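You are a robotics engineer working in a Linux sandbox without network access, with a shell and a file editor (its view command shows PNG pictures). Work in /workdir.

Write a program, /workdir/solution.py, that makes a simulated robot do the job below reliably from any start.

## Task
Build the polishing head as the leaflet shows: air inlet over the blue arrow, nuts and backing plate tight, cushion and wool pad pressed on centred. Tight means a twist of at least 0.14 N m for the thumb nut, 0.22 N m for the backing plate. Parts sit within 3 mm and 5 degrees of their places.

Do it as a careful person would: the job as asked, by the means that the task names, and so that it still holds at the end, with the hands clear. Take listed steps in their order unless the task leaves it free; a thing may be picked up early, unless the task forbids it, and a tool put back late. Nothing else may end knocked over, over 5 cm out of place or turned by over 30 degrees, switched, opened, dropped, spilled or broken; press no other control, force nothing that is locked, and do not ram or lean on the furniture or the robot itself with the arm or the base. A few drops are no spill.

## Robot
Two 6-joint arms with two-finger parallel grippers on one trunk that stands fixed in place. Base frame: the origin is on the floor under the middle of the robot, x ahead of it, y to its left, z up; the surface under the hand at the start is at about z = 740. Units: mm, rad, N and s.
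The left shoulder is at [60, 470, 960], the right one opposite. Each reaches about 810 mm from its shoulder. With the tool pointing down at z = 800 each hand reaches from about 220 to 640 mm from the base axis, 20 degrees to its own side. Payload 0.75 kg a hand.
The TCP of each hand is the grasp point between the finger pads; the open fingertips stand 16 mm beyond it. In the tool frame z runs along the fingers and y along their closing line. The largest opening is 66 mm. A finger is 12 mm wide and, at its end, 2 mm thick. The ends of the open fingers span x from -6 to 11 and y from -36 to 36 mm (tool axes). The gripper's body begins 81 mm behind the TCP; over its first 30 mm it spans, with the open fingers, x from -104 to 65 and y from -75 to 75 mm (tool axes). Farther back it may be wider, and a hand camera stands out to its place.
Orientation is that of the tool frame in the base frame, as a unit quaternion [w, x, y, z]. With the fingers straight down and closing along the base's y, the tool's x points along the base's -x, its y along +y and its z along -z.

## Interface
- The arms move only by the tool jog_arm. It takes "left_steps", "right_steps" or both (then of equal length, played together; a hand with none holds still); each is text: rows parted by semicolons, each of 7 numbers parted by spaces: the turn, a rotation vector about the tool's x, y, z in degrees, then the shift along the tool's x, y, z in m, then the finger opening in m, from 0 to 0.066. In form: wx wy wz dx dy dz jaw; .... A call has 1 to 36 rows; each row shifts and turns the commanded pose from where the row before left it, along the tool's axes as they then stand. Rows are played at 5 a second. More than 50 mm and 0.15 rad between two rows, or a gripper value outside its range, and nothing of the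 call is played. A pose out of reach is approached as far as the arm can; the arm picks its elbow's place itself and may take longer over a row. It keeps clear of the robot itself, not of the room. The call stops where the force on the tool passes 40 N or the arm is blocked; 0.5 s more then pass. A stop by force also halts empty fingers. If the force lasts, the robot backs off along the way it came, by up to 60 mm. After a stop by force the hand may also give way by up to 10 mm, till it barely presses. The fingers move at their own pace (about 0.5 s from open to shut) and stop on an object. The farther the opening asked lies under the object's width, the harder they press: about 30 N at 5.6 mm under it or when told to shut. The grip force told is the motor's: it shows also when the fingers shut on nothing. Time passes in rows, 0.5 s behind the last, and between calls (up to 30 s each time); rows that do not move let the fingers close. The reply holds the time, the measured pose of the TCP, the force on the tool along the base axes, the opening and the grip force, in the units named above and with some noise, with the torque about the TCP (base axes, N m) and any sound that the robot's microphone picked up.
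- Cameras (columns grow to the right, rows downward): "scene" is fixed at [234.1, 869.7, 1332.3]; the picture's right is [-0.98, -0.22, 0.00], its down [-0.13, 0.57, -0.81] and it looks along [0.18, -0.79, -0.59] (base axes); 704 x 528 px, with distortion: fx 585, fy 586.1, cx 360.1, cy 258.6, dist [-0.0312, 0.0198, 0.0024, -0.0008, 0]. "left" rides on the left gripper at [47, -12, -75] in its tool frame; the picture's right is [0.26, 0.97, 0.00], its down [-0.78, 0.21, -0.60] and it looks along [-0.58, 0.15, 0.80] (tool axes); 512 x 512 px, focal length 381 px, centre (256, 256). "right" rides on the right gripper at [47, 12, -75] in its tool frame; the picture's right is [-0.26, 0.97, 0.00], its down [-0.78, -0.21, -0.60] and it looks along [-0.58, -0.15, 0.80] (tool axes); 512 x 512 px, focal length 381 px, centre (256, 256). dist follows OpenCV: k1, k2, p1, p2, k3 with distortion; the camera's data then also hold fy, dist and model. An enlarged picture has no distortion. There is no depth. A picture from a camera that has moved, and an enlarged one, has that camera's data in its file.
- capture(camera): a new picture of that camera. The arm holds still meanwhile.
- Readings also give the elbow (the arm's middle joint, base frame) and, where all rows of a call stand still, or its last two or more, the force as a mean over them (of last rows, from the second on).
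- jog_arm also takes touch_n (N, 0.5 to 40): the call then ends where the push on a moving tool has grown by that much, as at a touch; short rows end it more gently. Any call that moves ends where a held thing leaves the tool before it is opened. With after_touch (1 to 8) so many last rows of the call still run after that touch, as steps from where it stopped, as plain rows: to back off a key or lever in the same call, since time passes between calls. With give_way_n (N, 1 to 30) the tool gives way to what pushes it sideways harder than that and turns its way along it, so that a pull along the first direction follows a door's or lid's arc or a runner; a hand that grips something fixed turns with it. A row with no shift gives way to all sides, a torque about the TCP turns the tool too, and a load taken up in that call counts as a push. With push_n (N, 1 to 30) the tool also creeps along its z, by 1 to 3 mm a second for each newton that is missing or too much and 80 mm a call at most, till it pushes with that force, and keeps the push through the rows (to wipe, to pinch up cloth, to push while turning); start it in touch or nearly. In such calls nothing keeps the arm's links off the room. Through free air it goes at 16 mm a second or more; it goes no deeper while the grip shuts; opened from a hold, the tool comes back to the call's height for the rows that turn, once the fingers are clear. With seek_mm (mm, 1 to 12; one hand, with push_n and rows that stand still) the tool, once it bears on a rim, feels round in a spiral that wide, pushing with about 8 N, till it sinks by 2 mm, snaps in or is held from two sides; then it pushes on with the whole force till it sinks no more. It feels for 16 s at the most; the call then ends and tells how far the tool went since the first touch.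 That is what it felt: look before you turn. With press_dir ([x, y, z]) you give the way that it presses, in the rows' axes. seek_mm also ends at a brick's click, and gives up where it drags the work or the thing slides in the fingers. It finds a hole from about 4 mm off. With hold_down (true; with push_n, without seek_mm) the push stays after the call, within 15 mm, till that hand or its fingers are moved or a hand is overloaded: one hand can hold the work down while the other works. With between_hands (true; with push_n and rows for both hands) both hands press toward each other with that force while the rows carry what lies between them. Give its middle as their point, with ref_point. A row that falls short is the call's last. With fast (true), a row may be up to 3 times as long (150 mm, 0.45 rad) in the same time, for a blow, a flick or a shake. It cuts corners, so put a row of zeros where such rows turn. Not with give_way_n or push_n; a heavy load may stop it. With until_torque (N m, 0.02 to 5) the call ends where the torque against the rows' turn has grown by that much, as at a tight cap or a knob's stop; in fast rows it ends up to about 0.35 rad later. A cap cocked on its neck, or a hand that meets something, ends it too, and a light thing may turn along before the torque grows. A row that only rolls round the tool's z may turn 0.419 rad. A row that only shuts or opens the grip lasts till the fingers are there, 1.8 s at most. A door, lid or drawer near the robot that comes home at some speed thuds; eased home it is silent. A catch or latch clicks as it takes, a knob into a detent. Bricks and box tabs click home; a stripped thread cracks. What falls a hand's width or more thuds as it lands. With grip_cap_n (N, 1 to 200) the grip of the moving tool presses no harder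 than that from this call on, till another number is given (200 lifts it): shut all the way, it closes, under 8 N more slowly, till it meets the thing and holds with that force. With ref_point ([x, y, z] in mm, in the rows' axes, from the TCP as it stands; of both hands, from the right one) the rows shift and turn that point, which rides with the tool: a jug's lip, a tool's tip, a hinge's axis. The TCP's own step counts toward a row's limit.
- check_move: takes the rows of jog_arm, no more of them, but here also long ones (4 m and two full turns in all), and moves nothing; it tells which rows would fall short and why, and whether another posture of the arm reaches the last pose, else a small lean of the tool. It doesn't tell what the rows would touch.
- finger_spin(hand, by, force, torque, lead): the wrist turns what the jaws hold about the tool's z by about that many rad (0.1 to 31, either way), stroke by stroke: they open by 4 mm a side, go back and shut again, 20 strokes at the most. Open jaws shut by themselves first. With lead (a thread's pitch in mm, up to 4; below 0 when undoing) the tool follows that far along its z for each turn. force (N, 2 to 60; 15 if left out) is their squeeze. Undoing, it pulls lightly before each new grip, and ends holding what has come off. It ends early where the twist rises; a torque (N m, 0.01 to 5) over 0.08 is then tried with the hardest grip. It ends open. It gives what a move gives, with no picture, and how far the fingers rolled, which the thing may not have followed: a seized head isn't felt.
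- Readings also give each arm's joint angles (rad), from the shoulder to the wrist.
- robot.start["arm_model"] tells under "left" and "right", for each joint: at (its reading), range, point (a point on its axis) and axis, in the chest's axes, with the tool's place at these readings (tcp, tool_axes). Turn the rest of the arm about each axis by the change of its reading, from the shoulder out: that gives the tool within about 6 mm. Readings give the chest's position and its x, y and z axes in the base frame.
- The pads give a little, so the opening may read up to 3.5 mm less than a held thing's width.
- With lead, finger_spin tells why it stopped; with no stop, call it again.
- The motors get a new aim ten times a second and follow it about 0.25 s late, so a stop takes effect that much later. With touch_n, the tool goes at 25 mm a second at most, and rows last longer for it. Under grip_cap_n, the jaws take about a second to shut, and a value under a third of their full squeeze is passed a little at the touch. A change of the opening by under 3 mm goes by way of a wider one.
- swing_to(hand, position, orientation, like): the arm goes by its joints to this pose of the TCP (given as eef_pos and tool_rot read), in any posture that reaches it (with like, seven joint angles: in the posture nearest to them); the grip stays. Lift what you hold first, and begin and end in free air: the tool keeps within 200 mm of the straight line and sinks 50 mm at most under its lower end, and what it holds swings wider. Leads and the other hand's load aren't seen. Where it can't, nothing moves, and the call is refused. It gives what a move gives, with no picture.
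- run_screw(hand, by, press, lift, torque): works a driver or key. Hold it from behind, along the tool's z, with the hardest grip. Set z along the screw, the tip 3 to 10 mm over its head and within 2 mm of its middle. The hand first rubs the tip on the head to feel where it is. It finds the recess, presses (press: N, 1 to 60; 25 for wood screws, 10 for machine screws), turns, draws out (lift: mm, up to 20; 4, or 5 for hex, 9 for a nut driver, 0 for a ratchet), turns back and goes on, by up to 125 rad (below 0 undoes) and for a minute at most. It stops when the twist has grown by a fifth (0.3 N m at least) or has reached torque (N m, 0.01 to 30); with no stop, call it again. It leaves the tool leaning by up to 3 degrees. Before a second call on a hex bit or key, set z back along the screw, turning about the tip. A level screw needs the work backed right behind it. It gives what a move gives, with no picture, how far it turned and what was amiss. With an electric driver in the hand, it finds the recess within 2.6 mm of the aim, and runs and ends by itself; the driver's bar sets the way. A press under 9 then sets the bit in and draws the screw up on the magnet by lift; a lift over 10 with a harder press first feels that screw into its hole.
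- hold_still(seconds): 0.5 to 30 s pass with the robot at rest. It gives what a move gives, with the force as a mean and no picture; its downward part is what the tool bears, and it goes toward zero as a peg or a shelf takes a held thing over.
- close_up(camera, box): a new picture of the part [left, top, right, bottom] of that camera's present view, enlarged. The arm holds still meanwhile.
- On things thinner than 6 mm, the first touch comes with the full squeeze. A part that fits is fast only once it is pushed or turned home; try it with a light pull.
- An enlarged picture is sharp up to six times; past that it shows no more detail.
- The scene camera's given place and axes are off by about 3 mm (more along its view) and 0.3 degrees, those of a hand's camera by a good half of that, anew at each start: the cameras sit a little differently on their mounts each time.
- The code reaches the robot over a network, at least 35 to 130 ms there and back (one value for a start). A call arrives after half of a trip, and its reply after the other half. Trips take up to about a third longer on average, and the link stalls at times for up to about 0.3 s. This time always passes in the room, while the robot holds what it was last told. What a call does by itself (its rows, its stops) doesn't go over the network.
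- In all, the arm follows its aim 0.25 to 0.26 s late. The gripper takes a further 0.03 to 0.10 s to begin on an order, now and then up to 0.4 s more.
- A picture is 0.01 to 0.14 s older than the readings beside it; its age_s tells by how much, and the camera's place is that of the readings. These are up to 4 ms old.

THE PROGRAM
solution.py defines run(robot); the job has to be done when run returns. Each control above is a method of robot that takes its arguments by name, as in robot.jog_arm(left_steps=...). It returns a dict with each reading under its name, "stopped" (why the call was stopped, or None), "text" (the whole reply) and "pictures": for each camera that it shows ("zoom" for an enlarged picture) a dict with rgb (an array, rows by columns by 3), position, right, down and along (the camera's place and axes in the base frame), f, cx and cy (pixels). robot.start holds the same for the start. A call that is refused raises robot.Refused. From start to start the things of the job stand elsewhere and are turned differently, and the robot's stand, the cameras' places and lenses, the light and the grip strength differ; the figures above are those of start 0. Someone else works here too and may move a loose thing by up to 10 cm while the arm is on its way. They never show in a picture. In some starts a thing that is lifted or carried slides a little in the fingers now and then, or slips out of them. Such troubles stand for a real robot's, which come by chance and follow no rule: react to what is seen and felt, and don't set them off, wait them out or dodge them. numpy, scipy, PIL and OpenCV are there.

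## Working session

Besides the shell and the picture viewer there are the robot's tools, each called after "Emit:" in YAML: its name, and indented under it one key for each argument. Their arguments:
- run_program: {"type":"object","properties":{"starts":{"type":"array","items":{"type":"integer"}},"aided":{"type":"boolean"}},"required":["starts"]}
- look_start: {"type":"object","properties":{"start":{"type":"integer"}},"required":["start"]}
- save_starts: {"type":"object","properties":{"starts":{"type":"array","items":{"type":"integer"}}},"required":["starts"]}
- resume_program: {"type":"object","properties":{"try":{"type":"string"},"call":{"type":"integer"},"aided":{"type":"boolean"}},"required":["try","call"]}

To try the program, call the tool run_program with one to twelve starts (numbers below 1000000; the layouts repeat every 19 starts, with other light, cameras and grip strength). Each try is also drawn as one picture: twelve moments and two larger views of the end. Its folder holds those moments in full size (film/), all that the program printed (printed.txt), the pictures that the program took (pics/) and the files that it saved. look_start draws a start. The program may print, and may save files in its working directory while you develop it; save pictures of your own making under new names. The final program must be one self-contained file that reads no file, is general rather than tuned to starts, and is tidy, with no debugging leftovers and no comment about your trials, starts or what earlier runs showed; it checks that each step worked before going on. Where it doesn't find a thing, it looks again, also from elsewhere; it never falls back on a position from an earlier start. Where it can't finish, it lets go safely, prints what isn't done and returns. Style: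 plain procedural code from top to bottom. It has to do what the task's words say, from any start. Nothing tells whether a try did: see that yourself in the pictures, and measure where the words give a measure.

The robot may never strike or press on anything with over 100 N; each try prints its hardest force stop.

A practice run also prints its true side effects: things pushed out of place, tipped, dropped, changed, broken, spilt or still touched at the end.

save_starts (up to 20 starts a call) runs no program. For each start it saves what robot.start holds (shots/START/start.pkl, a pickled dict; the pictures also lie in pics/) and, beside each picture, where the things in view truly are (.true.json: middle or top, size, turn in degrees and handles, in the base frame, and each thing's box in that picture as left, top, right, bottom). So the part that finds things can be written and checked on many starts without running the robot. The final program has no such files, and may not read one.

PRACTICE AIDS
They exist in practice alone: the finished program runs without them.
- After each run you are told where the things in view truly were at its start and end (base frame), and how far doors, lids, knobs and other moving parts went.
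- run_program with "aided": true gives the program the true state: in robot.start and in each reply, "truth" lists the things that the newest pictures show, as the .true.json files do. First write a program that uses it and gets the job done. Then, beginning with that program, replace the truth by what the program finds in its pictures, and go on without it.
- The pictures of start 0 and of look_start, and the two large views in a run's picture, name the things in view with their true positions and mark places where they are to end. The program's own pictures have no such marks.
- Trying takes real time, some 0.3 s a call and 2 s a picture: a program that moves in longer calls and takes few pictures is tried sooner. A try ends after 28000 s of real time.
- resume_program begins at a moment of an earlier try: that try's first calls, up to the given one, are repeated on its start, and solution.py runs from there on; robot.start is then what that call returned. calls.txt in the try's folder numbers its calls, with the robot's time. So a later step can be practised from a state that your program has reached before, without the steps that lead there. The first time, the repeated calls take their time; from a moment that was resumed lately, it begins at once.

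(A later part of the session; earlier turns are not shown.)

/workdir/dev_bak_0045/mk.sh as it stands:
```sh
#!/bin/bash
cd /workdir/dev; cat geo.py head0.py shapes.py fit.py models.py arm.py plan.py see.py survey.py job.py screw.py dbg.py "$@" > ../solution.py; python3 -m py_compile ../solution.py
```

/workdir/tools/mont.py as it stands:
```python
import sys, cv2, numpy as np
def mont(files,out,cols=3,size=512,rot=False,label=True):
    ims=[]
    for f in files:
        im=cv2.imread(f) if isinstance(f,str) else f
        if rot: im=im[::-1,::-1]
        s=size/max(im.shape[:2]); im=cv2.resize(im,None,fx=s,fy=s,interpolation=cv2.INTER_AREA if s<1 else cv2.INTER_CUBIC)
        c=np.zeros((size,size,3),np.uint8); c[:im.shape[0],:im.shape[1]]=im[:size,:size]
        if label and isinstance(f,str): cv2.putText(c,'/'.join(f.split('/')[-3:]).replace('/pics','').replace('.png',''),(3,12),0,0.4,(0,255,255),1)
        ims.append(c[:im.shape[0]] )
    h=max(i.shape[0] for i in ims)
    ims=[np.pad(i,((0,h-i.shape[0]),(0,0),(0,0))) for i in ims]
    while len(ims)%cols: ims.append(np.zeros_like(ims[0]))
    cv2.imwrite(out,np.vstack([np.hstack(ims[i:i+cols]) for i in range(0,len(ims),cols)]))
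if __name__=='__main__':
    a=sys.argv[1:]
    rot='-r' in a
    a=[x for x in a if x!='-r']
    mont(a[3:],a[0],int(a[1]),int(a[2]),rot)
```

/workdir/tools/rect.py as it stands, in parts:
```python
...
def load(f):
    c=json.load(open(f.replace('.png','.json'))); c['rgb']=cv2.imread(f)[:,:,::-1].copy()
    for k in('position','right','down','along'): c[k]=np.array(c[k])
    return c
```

View /tmp/m1.png

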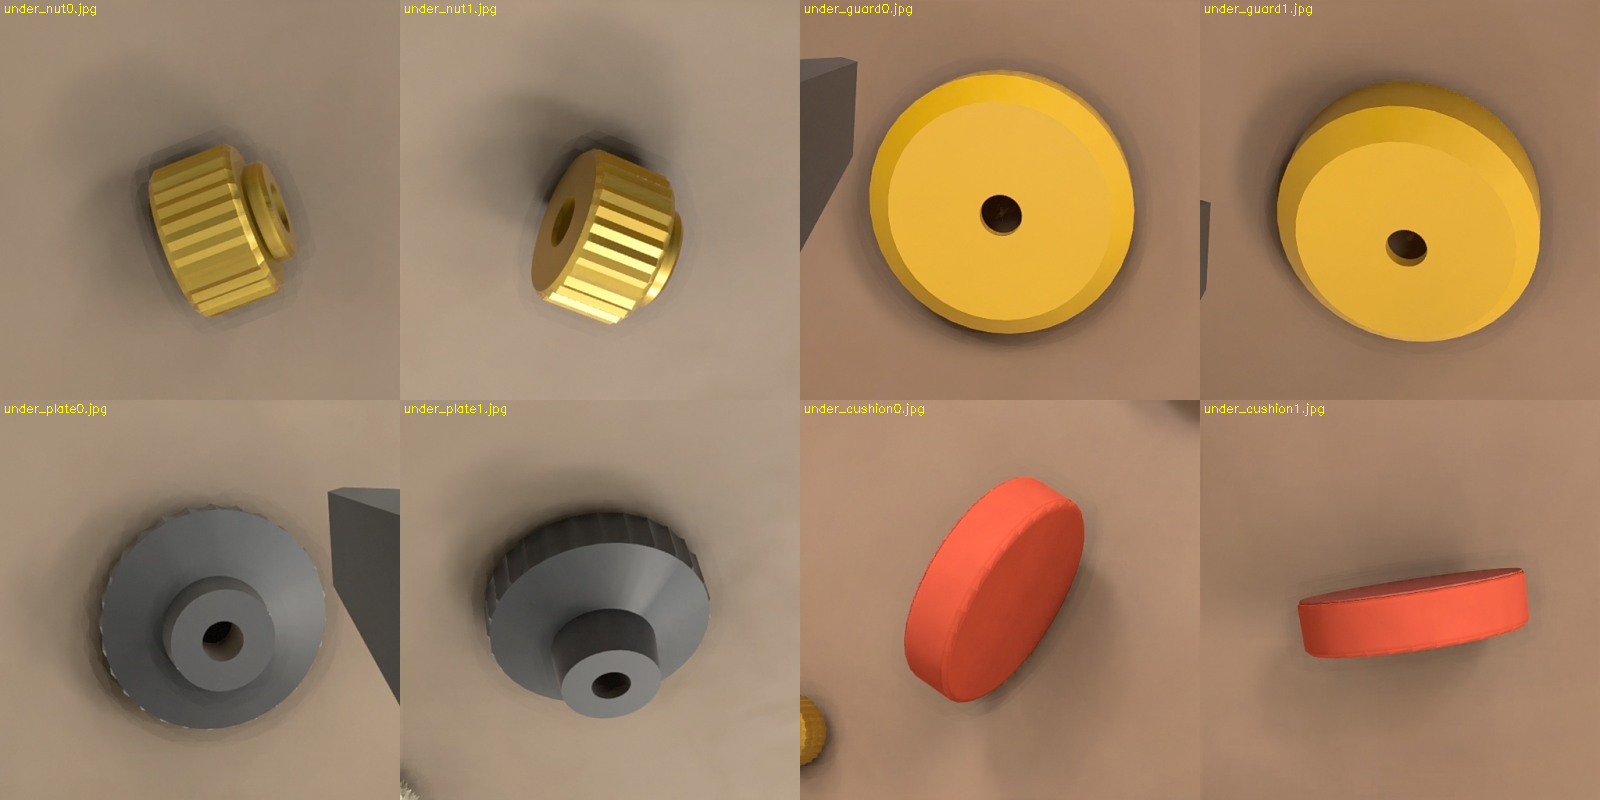

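```bash
cd /workdir/runs/041_start44; ls film | tr '\n' ' '; python3 - <<'E'
import pickle
R=pickle.load(open('fits.pkl','rb'))
last=None
for r in R:
    m=[(t['centre'],t.get('tilt')) for t in r['truth'] or [] if t['name']=='air motor']
    if m and m!=last: print(r['n'],r['by'],r['group'][0][0],m); last=m
    elif m: print(r['n'],end=' ')
E
L=$(ls fit*.jpg | tail -1); python3 /workdir/tools/mont.py /tmp/m1.png 3 520 $(ls film/* | sed -n '9,12p') $L; awk '$1>=704 && $1<=716' log.txt | cut -c1-110
```

```text
00_0s.png 01_36s.png 02_59s.png 03_100s.png 04_130s.png 05_186s.png 06_229s.png 07_318s.png 08_409s.png 09_571s.png 10_666s.png 11_744s.png 1 pick ('nut', 0) [([602.0, 255.0, 788.0], 0)]
2 3 4 5 6 7 8 9 10 11 12 13 14 15 16 17 18 19 20 21 22 23 24 25 pick ('motor', 0) [([664.0, 261.0, 779.0], 49)]
704 held ('cushion', 0) 0.8 50.5 [ 0.16 -0.13 -0.32 -0.07  0.36  0.07]
706    low 9 [ -2.44   2.05 -15.69  10.1  -17.09   0.56] [-0.6, -1.0, 1.7]
707    low 6 [ -2.44   1.95 -18.69  10.1  -17.09   0.56] [0.9, 0.2, 1.8]
708    low 3 [ -2.44   2.15 -21.59  10.1  -17.09   0.56] [1.4, -0.9, 2.3]
709    low 0 [ -2.32   2.02 -24.48  10.15 -17.07   0.46] [0.4, -0.9, 2.9]
710    low -3 [ -2.32   2.02 -27.48  10.15 -17.07   0.46] [0.5, -2.0, 4.5]
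710    low -6 [ -2.32   2.02 -30.48  10.15 -17.07   0.46] [0.4, -0.6, 3.9]
711    low -9 [ -2.33   1.93 -33.38  10.15 -17.07   0.46] [1.4, -0.7, 4.3]
712    low -12 [ -2.21   1.9  -36.38  10.21 -17.05   0.37] [0.0, -0.7, 3.6]
712 rest ('cushion', 0) 24.38
716 open [-22.78 -11.98 -32.59  11.05 -20.09  -1.83] [0.9, -0.7, -3.3]
```

View /tmp/m1.png

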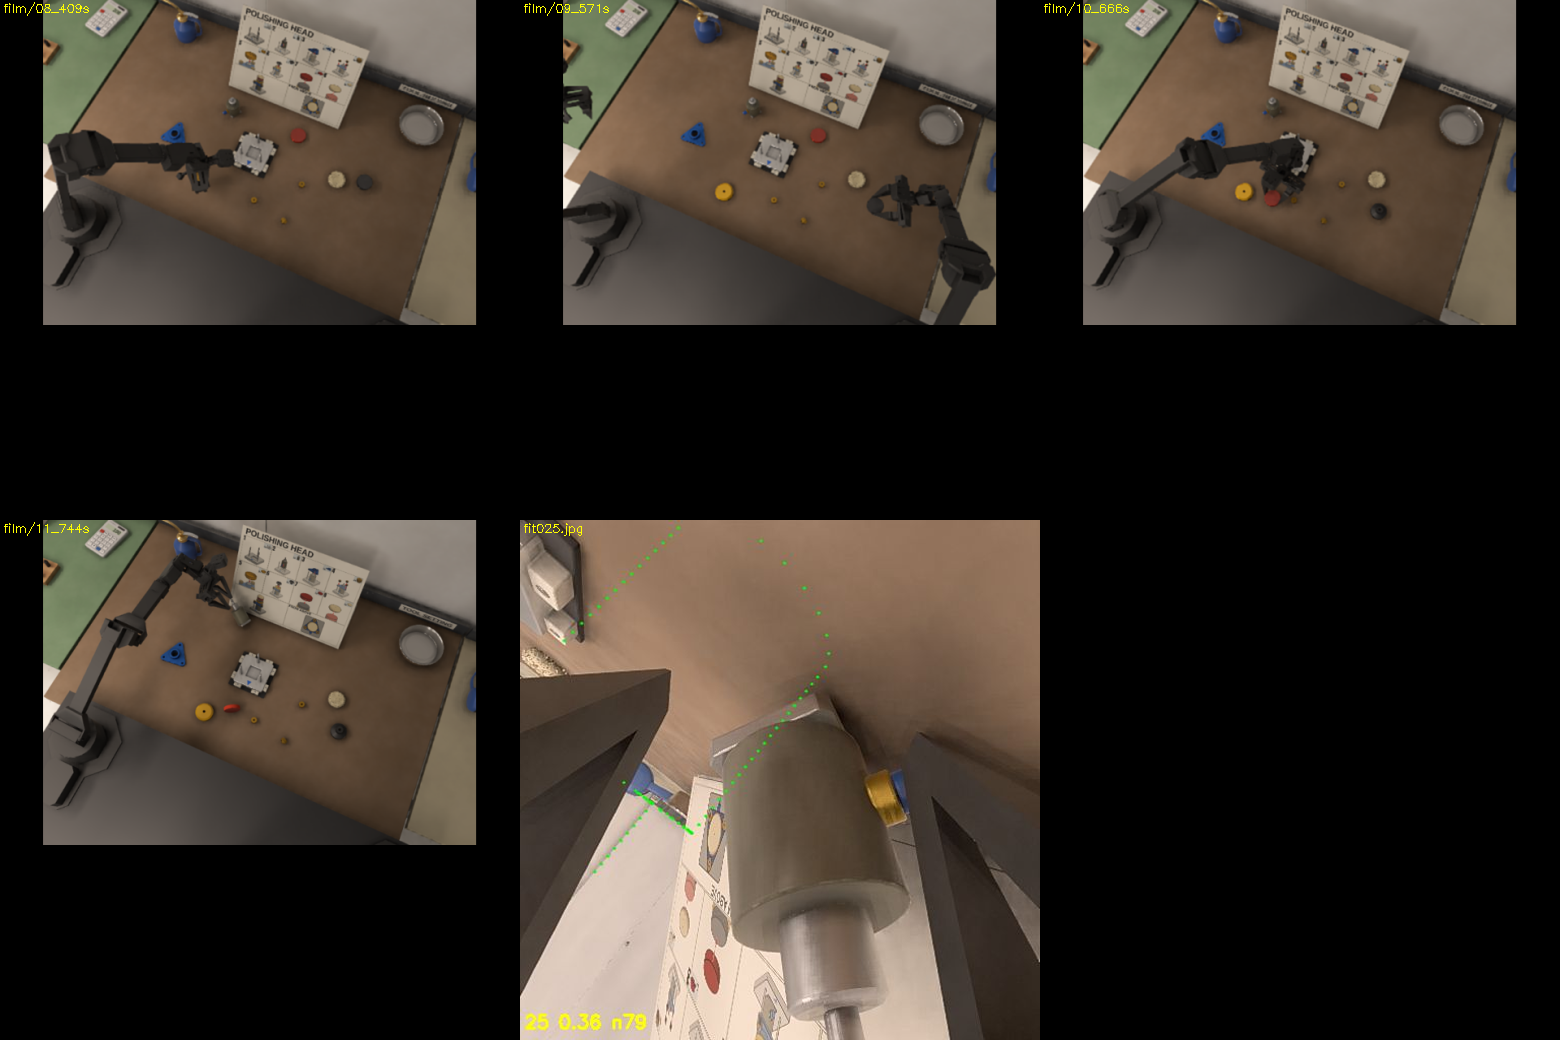

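```bash
cd /workdir; ls; wc -l dev/*.py; cat dev/mk.sh
```

```text
__pycache__
dev
dev_bak_0045
dev_bak_0300
dev_bak_0500
pics
runs
shots
solution.py
start0
tools
   293 dev/arm.py
   247 dev/arm_old.py
    71 dev/dbg.py
    19 dev/e1.py
    27 dev/e10.py
    11 dev/e11.py
    24 dev/e12.py
    17 dev/e13.py
    18 dev/e14.py
    15 dev/e15.py
    17 dev/e16.py
    28 dev/e2.py
    49 dev/e3.py
    12 dev/e4.py
    12 dev/e5.py
    28 dev/e6.py
    11 dev/e7.py
    21 dev/e8.py
    20 dev/e9.py
    20 dev/e_common.py
   183 dev/fit.py
    75 dev/geo.py
     4 dev/head0.py
   309 dev/job.py
    13 dev/kin0.py
    42 dev/lib0.py
    54 dev/main.py
   131 dev/models.py
    27 dev/models0.py
    57 dev/models1.py
    17 dev/off.py
   239 dev/plan.py
    19 dev/plantest.py
    74 dev/screw.py
   116 dev/see.py
    64 dev/shapes.py
     4 dev/sub.py
   135 dev/survey.py
    60 dev/vis.py
     8 dev/x1.py
     3 dev/x2.py
    13 dev/x3.py
  2607 total
#!/bin/bash
# usage: mk.sh ['python line' ...]   (extra lines are appended, e.g. RESUME='...')
cd /workdir/dev; cat geo.py head0.py shapes.py fit.py models.py arm.py plan.py see.py survey.py job.py screw.py main.py dbg.py > ../solution.py
for l in "$@"; do echo "$l" >> ../solution.py; done
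python3 -m py_compile ../solution.py
```

```bash
cd /workdir/dev; cat geo.py head0.py shapes.py fit.py models.py
```

```text
import numpy as np
import cv2
from scipy.spatial.transform import Rotation

UP = np.array([0.0, 0.0, 1.0])
TABLE = 740.0

# ---------------------------------------------------------------- geometry

def pose(R=np.eye(3), p=(0, 0, 0)):
    T = np.eye(4)
    T[:3, :3], T[:3, 3] = R, p
    return T


def rot(v):
    return Rotation.from_rotvec(v).as_matrix()


def rotvec(R):
    return Rotation.from_matrix(R[:3, :3]).as_rotvec()


def rot_z(deg):
    return rot([0, 0, np.radians(deg)])


def shift(x, y, z):
    return pose(p=(x, y, z))


def raised(T, height):
    return shift(0, 0, height) @ T


def inv(T):
    return pose(T[:3, :3].T, -T[:3, :3].T @ T[:3, 3])


def apply(T, P):
    return np.asarray(P, float) @ T[:3, :3].T + T[:3, 3]


def twist(d):
    """Pose from a shift (mm) and a rotation vector (degrees)."""
    return pose(rot(np.radians(d[3:])), d[:3])


def untwist(T):
    return np.r_[T[:3, 3], np.degrees(rotvec(T))]


def norm(v):
    return float(np.linalg.norm(v))


def unit(v):
    return np.asarray(v, float) / np.linalg.norm(v, axis=-1, keepdims=True)


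def wrap(deg, period=360):
    return (deg + period / 2) % period - period / 2


def heading(v):
    return float(np.degrees(np.arctan2(v[1], v[0])))


def upright(T, height):
    """The pose T set level, at this height."""
    return pose(rot_z(heading(T[:3, 0])), [*T[:2, 3], height])


def tilt_of(T):
    return float(np.degrees(np.arccos(min(T[2, 2], 1))))
from scipy.optimize import least_squares
from scipy.spatial import ConvexHull
import pickle
np.set_printoptions(precision=2,suppress=True,linewidth=200)

# ---------------------------------------------------------------- shapes
# A shape holds sample points on its edges, round walls and rolled rims (whose
# outlines depend on the view) and convex solids that hide what lies behind them.

def new_shape():
    return {'points': [], 'tangents': [], 'walls': [], 'rolls': [], 'solids': []}


def add_line(shape, a, b, n):
    a, b = np.array(a, float), np.array(b, float)
    shape['points'].append(a + np.outer((np.arange(n) + 1.0) / (n + 1), b - a))
    shape['tangents'].append(np.tile(unit(b - a), (n, 1)))


def add_outline(shape, corners, z, n):
    for a, b in zip(corners, np.roll(corners, -1, axis=0)):
        add_line(shape, [*a, z], [*b, z], n)


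def add_circle(shape, r, z, n, T=np.eye(4), span=(0, 360)):
    a = np.radians(span[0] + (span[1] - span[0]) * (np.arange(n) + 0.5) / n)
    shape['points'].append(apply(T, np.c_[r * np.cos(a), r * np.sin(a), z + 0 * a]))
    shape['tangents'].append(np.c_[-np.sin(a), np.cos(a), 0 * a] @ T[:3, :3].T)


def add_solid(shape, corners):
    shape['solids'].append(np.unique(ConvexHull(corners).equations.round(6), axis=0))


def add_prism(shape, corners, z0, z1):
    add_solid(shape, [[*c, z] for c in corners for z in (z0, z1)])


def ring(r, n=24):
    a = np.arange(n) * 2 * np.pi / n
    return r * np.c_[np.cos(a), np.sin(a)]


def add_round(shape, r, z0, z1, n, T=np.eye(4)):
    """A cylinder; n points are sampled on each side of its outline."""
    add_solid(shape, apply(T, [[*c, z] for c in ring(r) for z in (z0, z1)]))
    shape['walls'].append((T, r, z0, z1, n))


def box(x0, x1, y0, y1):
    return np.array([[x0, y0], [x1, y0], [x1, y1], [x0, y1]], float)


def add_square(shape, half, straight, z, n):
    """The straight parts of a square with rounded corners."""
    for k in range(4):
        R = rot_z(90 * k)
        add_line(shape, R @ [half, -straight, z], R @ [half, straight, z], n)


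def rounded(corners, r):
    return np.concatenate([c + ring(r, 12) for c in corners])


def moved_shape(shape, T):
    return {'points': [apply(T, P) for P in shape['points']], 'tangents': [D @ T[:3, :3].T for D in shape['tangents']],
            'walls': [(T @ A, *sizes) for A, *sizes in shape['walls']], 'rolls': shape['rolls'],
            'solids': [planes @ inv(T) for planes in shape['solids']]}

# ---------------------------------------------------------------- edge fitting
# All poses here are in the camera's frame (x right, y down, z along the view).
# A group is a list of (shape, pose in the group).

def pixels(pic, P):
    z = np.maximum(P[..., 2:], 1.0)
    return P[..., :2] / z * pic['f'] + [pic['cx'] - 0.5, pic['cy'] - 0.5]


def hidden(P, solids, margin):
    """Which of the points P lie behind one of the (shape, pose) pairs."""
    out = np.zeros(len(P), bool)
    for shape, T in solids:
        back = inv(T)
        eye, rays = back[:3, 3], P @ back[:3, :3].T
        for planes in shape['solids']:
            start = planes[:, :3] @ eye + planes[:, 3] - margin
            rate = rays @ planes[:, :3].T
            t = -start / np.where(np.abs(rate) < 1e-9, 1e-9, rate)
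            enter = np.where(rate < 0, t, 0).max(axis=1)
            leave = np.where(rate >= 0, t, 1).min(axis=1)
            out |= np.maximum(enter, 0) < np.minimum(leave, 1)
    return out


def edge_samples(group, T):
    """Points and tangents of all edges and outlines, in the group's frame."""
    points, tangents = [], []
    for shape, A in group:
        for P, D in zip(shape['points'], shape['tangents']):
            points.append(apply(A, P))
            tangents.append(D @ A[:3, :3].T)
        for B, r, z0, z1, n in shape['walls']:
            eye = inv(T @ A @ B)[:3, 3]
            spread = np.arccos(min(r / max(norm(eye[:2]), 1e-6), 1))
            z = z0 + (z1 - z0) * (np.arange(n) + 1.0) / (n + 1)
            for a in np.arctan2(eye[1], eye[0]) + np.array([-spread, spread]):
                points.append(apply(A @ B, np.c_[r * np.cos(a) + 0 * z, r * np.sin(a) + 0 * z, z]))
                tangents.append(np.tile((A @ B)[:3, 2], (n, 1)))
        for r, z, thickness in shape['rolls']:
            out = np.c_[ring(1, 96), np.zeros(96)]
            rays = r * out + z * UP - inv(T @ A)[:3, 3]
            normals = unit((rays * out).sum(axis=1, keepdims=True) * UP - rays[:, 2:] * out)
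            points.append(apply(A, r * out + z * UP + thickness / 2 * normals))
            tangents.append(unit(np.cross(normals, rays)) @ A[:3, :3].T)
    return np.concatenate(points), np.concatenate(tangents)


def in_view(pic, group, T, P, blockers):
    Q = apply(T, P)
    u = pixels(pic, Q)
    h, w = pic['rgb'].shape[:2]
    ok = (Q[:, 2] > 10) & (u > 4).all(axis=1) & (u < [w - 5, h - 5]).all(axis=1)
    ok[ok] = ~hidden(Q[ok], [(s, T @ A) for s, A in group], -0.15)
    ok[ok] = ~hidden(Q[ok], blockers, 0.7)
    return ok


def image_normals(pic, T, P, D):
    u = pixels(pic, apply(T, P))
    t = unit(pixels(pic, apply(T, P + 0.1 * D)) - u + 1e-9)
    return u, np.c_[-t[:, 1], t[:, 0]]


def features(pic):
    """Brightness and two colour channels, scaled so that dark edges count too."""
    if 'features' not in pic:
        rgb = cv2.GaussianBlur(pic['rgb'].astype(np.float32), (0, 0), 0.7)
        r, g, b = cv2.split(np.sqrt(rgb + 6))
        pic['features'] = cv2.merge([(r + g + b) / 3, 1.2 * (r - g), 1.2 * (g - b)])
    return pic['features']


def is_wool(group):
    return bool(group[0][0]['rolls'])


def smooth_wool(pic, T):
    """Make the picture's features show only the outline of the wool that is expected at T."""
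    rgb = cv2.GaussianBlur(pic['rgb'].astype(np.float32), (0, 0), 1.5) + 3
    tint = np.log(rgb[..., [0, 2]] / rgb[..., 1:2])
    u = pixels(pic, apply(T, [[*c, 16] for r in (4, 8, 12, 16) for c in ring(r)]))
    own = np.median(cv2.remap(tint, u[None].astype(np.float32), None, cv2.INTER_NEAREST,
                              borderMode=cv2.BORDER_REPLICATE)[0], axis=0)
    wool = (np.linalg.norm((tint - own) / [0.075, 0.11], axis=2) < 1).astype(np.float32)
    blur = max(1.0, 0.9 * pic['f'] / T[2, 3])
    wool = (cv2.GaussianBlur(wool, (0, 0), blur) > 0.5).astype(np.float32)
    pic['features'] = cv2.merge([6 * cv2.GaussianBlur(wool, (0, 0), 2)] * 3)


def edge_response(pic, u, n, reach):
    """Edge strength along each normal, in steps of half a pixel."""
    s = np.arange(-2 * reach - 2, 2 * reach + 3) * 0.5
    strip = 0
    for side in (-1.5, 0, 1.5):
        at = (u + side * np.c_[n[:, 1], -n[:, 0]])[:, None] + s[None, :, None] * n[:, None]
        strip = strip + cv2.remap(features(pic), at.astype(np.float32), None, cv2.INTER_LINEAR,
                                  borderMode=cv2.BORDER_REPLICATE) / 3
    return s[1:-1], np.linalg.norm(strip[:, 2:] - strip[:, :-2], axis=2)


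def match_edges(pic, u, n, reach):
    """Offset to the likeliest edge along each normal, and a weight from 0 to 1."""
    s, g = edge_response(pic, u, n, int(np.ceil(reach)))
    mid = g[:, 1:-1]
    peak = (mid >= g[:, :-2]) & (mid > g[:, 2:])
    worth = peak * mid / (mid + 0.5) * np.exp(-(s[1:-1] / reach) ** 2 * 1.5)
    k, i = worth.argmax(axis=1), np.arange(len(u))
    a, b, c = g[i, k], g[i, k + 1], g[i, k + 2]
    offset = s[k + 1] + 0.25 * np.clip((a - c) / np.minimum(a - 2 * b + c, -1e-6), -1, 1)
    return offset, peak[i, k] * np.clip((b - 0.07) / 0.25, 0, 1)


def search_shift(pic, u, n, reach):
    """The shift of all samples in the picture that meets the most edges."""
    cell = max(1.0, reach / 18)
    if pic.get('cell') != cell:
        soft = cv2.GaussianBlur(features(pic), (0, 0), 0.7 * cell)
        gx, gy = cv2.Sobel(soft, -1, 1, 0) / 8 * cell, cv2.Sobel(soft, -1, 0, 1) / 8 * cell
        along = np.array([np.linalg.norm(gx * np.cos(a) + gy * np.sin(a), axis=2)
                          for a in np.arange(12, dtype=np.float32) * np.float32(np.pi / 12)])
        along = np.maximum(along - 0.7 * np.roll(along, 6, axis=0), 0)
        pic['cell'], pic['oriented'] = cell, along / (along + 0.3)
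    steps = np.arange(-reach, reach + 0.01, cell)
    shifts = np.stack(np.meshgrid(steps, steps), -1).reshape(-1, 2)
    h, w = pic['rgb'].shape[:2]
    at = np.rint(u[None] + shifts[:, None]).astype(int)
    bins = np.rint(np.arctan2(n[:, 1], n[:, 0]) / (np.pi / 12)).astype(int) % 12
    score = pic['oriented'][bins, at[..., 1].clip(0, h - 1), at[..., 0].clip(0, w - 1)].mean(axis=1)
    score *= 1 - 0.08 * (shifts ** 2).sum(axis=1) / reach ** 2
    return shifts[score.argmax()], score.max()


def coarse_pose(pic, group, T, blockers, reach, trials):
    """Best of the trial twists of T, each slid across the view by up to reach mm."""
    found = []
    for d in trials:
        A = T @ twist(np.array(d, float))
        P, D = edge_samples(group, A)
        ok = np.flatnonzero(in_view(pic, group, A, P, blockers))
        if len(ok) >= 12:
            ok = ok[::len(ok) // 300 + 1]
            scale = apply(A, P[ok])[:, 2].mean() / pic['f']
            reach_px = max(3, int(reach * pic['f'] / max(norm(T[:3, 3]), 60)))
            move, score = search_shift(pic, *image_normals(pic, A, P[ok], D[ok]), reach_px)
            found.append((score, shift(*(move * scale), 0) @ A))
    return [A for _, A in sorted(found, key=lambda f: -f[0])]


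def refine_pose(pic, group, T, prior, sigma, blockers):
    """Pull the group's edges onto those in the picture, held back by the prior."""
    zoom = max(1.0, pic['f'] / max(norm(T[:3, 3]), 60) / (1.5 if is_wool(group) else 4))
    result = {'pose': T, 'score': 0.0, 'count': 0, 'info': np.diag(1 / sigma ** 2)}
    for reach in np.array([6, 6, 4, 4, 3, 3, 2, 2, 2]) * zoom:
        P, D = edge_samples(group, T)
        ok = in_view(pic, group, T, P, blockers)
        if ok.sum() < 12:
            break
        P, D = P[ok], D[ok]
        u, n = image_normals(pic, T, P, D)
        offset, weight = match_edges(pic, u, n, reach)
        J = np.stack([((pixels(pic, apply(T @ twist(d), P)) - u) * n).sum(axis=1) / 0.01
                      for d in np.eye(6) * 0.01], axis=1)
        away, step = untwist(inv(prior) @ T), np.zeros(6)
        for _ in range(4):
            w = weight / (1 + ((offset - J @ step) / (reach / 4)) ** 2) / (reach * 0.7) ** 2
            info = J.T @ (w[:, None] * J) + np.diag(1 / sigma ** 2)
            step = np.linalg.solve(info, J.T @ (w * offset) - away / sigma ** 2)
        T = T @ twist(step)
        close = np.exp(-((offset - J @ step) / zoom) ** 2)
        result = {'pose': T, 'score': float((weight * close).mean()), 'count': len(P), 'info': info}
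    return result


def fit_pose(pic, group, prior, sigma, blockers=(), reach=6, trials=((0,) * 6,), keep=2):
    """Pose of the group in the picture, with the share of its edges that were met."""
    sigma = np.array(sigma, float)
    if is_wool(group):
        smooth_wool(pic, prior @ group[0][1])
    starts = coarse_pose(pic, group, prior, blockers, reach, trials)[:keep] if reach else []
    fits = [refine_pose(pic, group, T, prior, sigma, blockers) for T in starts + [prior]]
    return max(fits, key=lambda f: f['score'] * min(1, f['count'] / 40))

# ---------------------------------------------------------------- the things
# Each has its origin under its axis, with z up. The flange's x points away from
# the arrow, the motor's along the inlet and the clamp's to a hole.

STUDS = ring(40, 3)
FLANGE_TOP, STUD_TOP = 17.3, 87.0


def flange_shape():
    s = new_shape()
    add_prism(s, rounded(box(-47, 47, -47, 47), 5), 4, 16.7)
    add_square(s, 51.5, 46, FLANGE_TOP, 16)
    add_square(s, 52.1, 46, 16.7, 16)
    add_square(s, 20.6, 17, FLANGE_TOP, 8)
    add_outline(s, [[-48.6, 0], [-33.1, -7.8], [-33.1, 7.8]], FLANGE_TOP, 8)
    add_prism(s, box(-64.6, 64.6, -64.6, 64.6), 0, 4)
    add_square(s, 64.6, 64.6, 4, 14)
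    add_square(s, 64.6, 64.6, 0, 14)
    for k in range(4):
        R = rot_z(90 * k)
        for y0, y1 in ((19, 44.1), (-44.1, -19)):
            block = box(53.2, 64, y0, y1) @ R[:2, :2].T
            add_prism(s, block, 4, 13.4)
            add_outline(s, block, 13.4, 4)
            add_outline(s, block, 4, 3)
            add_circle(s, 2.9, 13.5, 8, pose(p=R @ [58.3, (y0 + y1) / 2, 0]))
    for stud in STUDS:
        add_round(s, 2.9, FLANGE_TOP, STUD_TOP - 1, 12, shift(*stud, 0))
        add_circle(s, 2.9, STUD_TOP - 1, 8, shift(*stud, 0))
    return s


def motor_shape():
    s = new_shape()
    add_prism(s, rounded(box(-15.9, 15.9, -15.9, 15.9), 3), 0, 6.1)
    add_square(s, 18.9, 15, 0.3, 8)
    add_square(s, 18.6, 15, 6.1, 12)
    add_round(s, 22.45, 6.1, 57.7, 20)
    add_circle(s, 22.45, 57.7, 48)
    add_round(s, 11.5, 57.7, 76.5, 8)
    add_circle(s, 11.5, 57.7, 24)
    add_circle(s, 11.5, 76.5, 32)
    add_round(s, 3.95, 77.5, 96.2, 8)
    add_circle(s, 3, 97, 12)
    inlet = pose(rot([0, np.pi / 2, 0]), [0, 0, 29.9])
    add_round(s, 7.1, 21, 28, 3, inlet)
    add_circle(s, 7.1, 28, 16, inlet)
    add_round(s, 5.95, 28, 39.85, 8, inlet)
    add_circle(s, 5.95, 39.85, 20, inlet)
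    return s


def clamp_shape():
    s = new_shape()
    add_prism(s, rounded(STUDS, 10.15), 0, 6)
    for k in range(3):
        R = rot_z(120 * k)
        corner = pose(R) @ shift(40, 0, 0)
        for z, r in ((0, 10.55), (6, 9.95)):
            add_line(s, R @ [-20 - r, -34.6, z], R @ [-20 - r, 34.6, z], 22)
            add_circle(s, r - 0.15, z, 8, corner, (-60, 60))
        add_circle(s, 3.65, 6, 12, corner)
    add_round(s, 16.75, 6, 18.9, 4)
    add_circle(s, 16.75, 6, 32)
    add_circle(s, 16.45, 18.9, 40)
    add_circle(s, 11.85, 18.9, 32)
    return s


def turned_shape(walls, circles):
    """A round thing, from walls (r, from z, to z, samples) and circles (r, z, samples)."""
    s = new_shape()
    for wall in walls:
        add_round(s, *wall)
    for circle in circles:
        add_circle(s, *circle)
    return s


def pad_shape():
    s = new_shape()
    s['rolls'].append((21.1, 9, 15))
    add_solid(s, [[*c, z] for r, z in ((22, 2), (26.5, 4.5), (26.5, 13.5), (22, 16)) for c in ring(r)])
    return s


def finger_edges(jaw):
    """The edges of the fingers that the hand's camera sees well."""
    s = new_shape()
    for side in (1, -1):
        y = jaw / 2 - 0.15
        far, near = [-1.45, side * y, 16], [8.9, side * y, 16]
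        far_root, near_root = [-18.35, side * (y + 4.56), -32], [22.35, side * (y + 4.56), -32]
        add_line(s, far, near, 12)
        add_line(s, far, far_root, 24)
        add_line(s, near, near_root, 24)
        add_line(s, near, [8.9, side * (y + 1.5), 16], 4)
        add_solid(s, [[x, y + side * out, z] for out, corners in ((0, (far, near, far_root, near_root)),
                      (1.5, (far, near)), (23, (far_root, near_root))) for x, y, z in corners])
    return s


def hand_corners(jaw):
    """The corners of the convex pieces of a hand: two fingers, rail, two cameras and wrist."""
    sections = ((16, -1.5, 9, -0.2, 1.5), (-34, -20, 26.5, 4.3, 24.5), (-52, -28, 32, 6, 28), (-72, -22, 22, 6, 28))
    fingers = [[[x, side * (jaw / 2 + y), z] for z, *sides in sections for x, y in box(*sides)] for side in (1, -1)]
    blocks = ((-97, -72, -30, 18, -77, 77), (-96, -70, 20, 68, -25, 25),
              (-148, -100, -106, -38, -45, 45), (-235, -97, -40, 35, -35, 35))
    return fingers + [[[x, y, z] for z in (z0, z1) for x, y in box(*sides)] for z0, z1, *sides in blocks]


def bulk(pieces):
    s = new_shape()
    for corners in pieces:
        add_solid(s, corners)
    return s


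SHAPES = {
    'flange': flange_shape(),
    'motor': motor_shape(),
    'bare motor': turned_shape([(22.45, 6.1, 57.7, 20), (11.5, 57.7, 76.5, 8), (3.95, 77.5, 96.2, 8)],
                               [(22.45, 57.7, 48), (22.45, 6.1, 24), (11.5, 57.7, 24), (11.5, 76.5, 32), (3, 97, 12)]),
    'clamp': clamp_shape(),
    'nut': turned_shape([(9.9, 4, 13.3, 10)], [(9.2, 14, 40), (9.9, 4, 40), (3.3, 14, 20)]),
    'guard': turned_shape([(29, 5, 17, 5)], [(29, 17, 64), (26.4, 17, 64), (29, 5, 64)]),
    'plate': turned_shape([(25.7, 18.8, 29.3, 6), (10.5, 0, 18.8, 6)], [(24.6, 30, 72), (25.7, 18.8, 72), (10.5, 0, 24)]),
    'cushion': turned_shape([(26, 1.1, 11.45, 6)], [(25.45, 12, 72), (26, 1.1, 72)]),
    'pad': pad_shape(),
}
```

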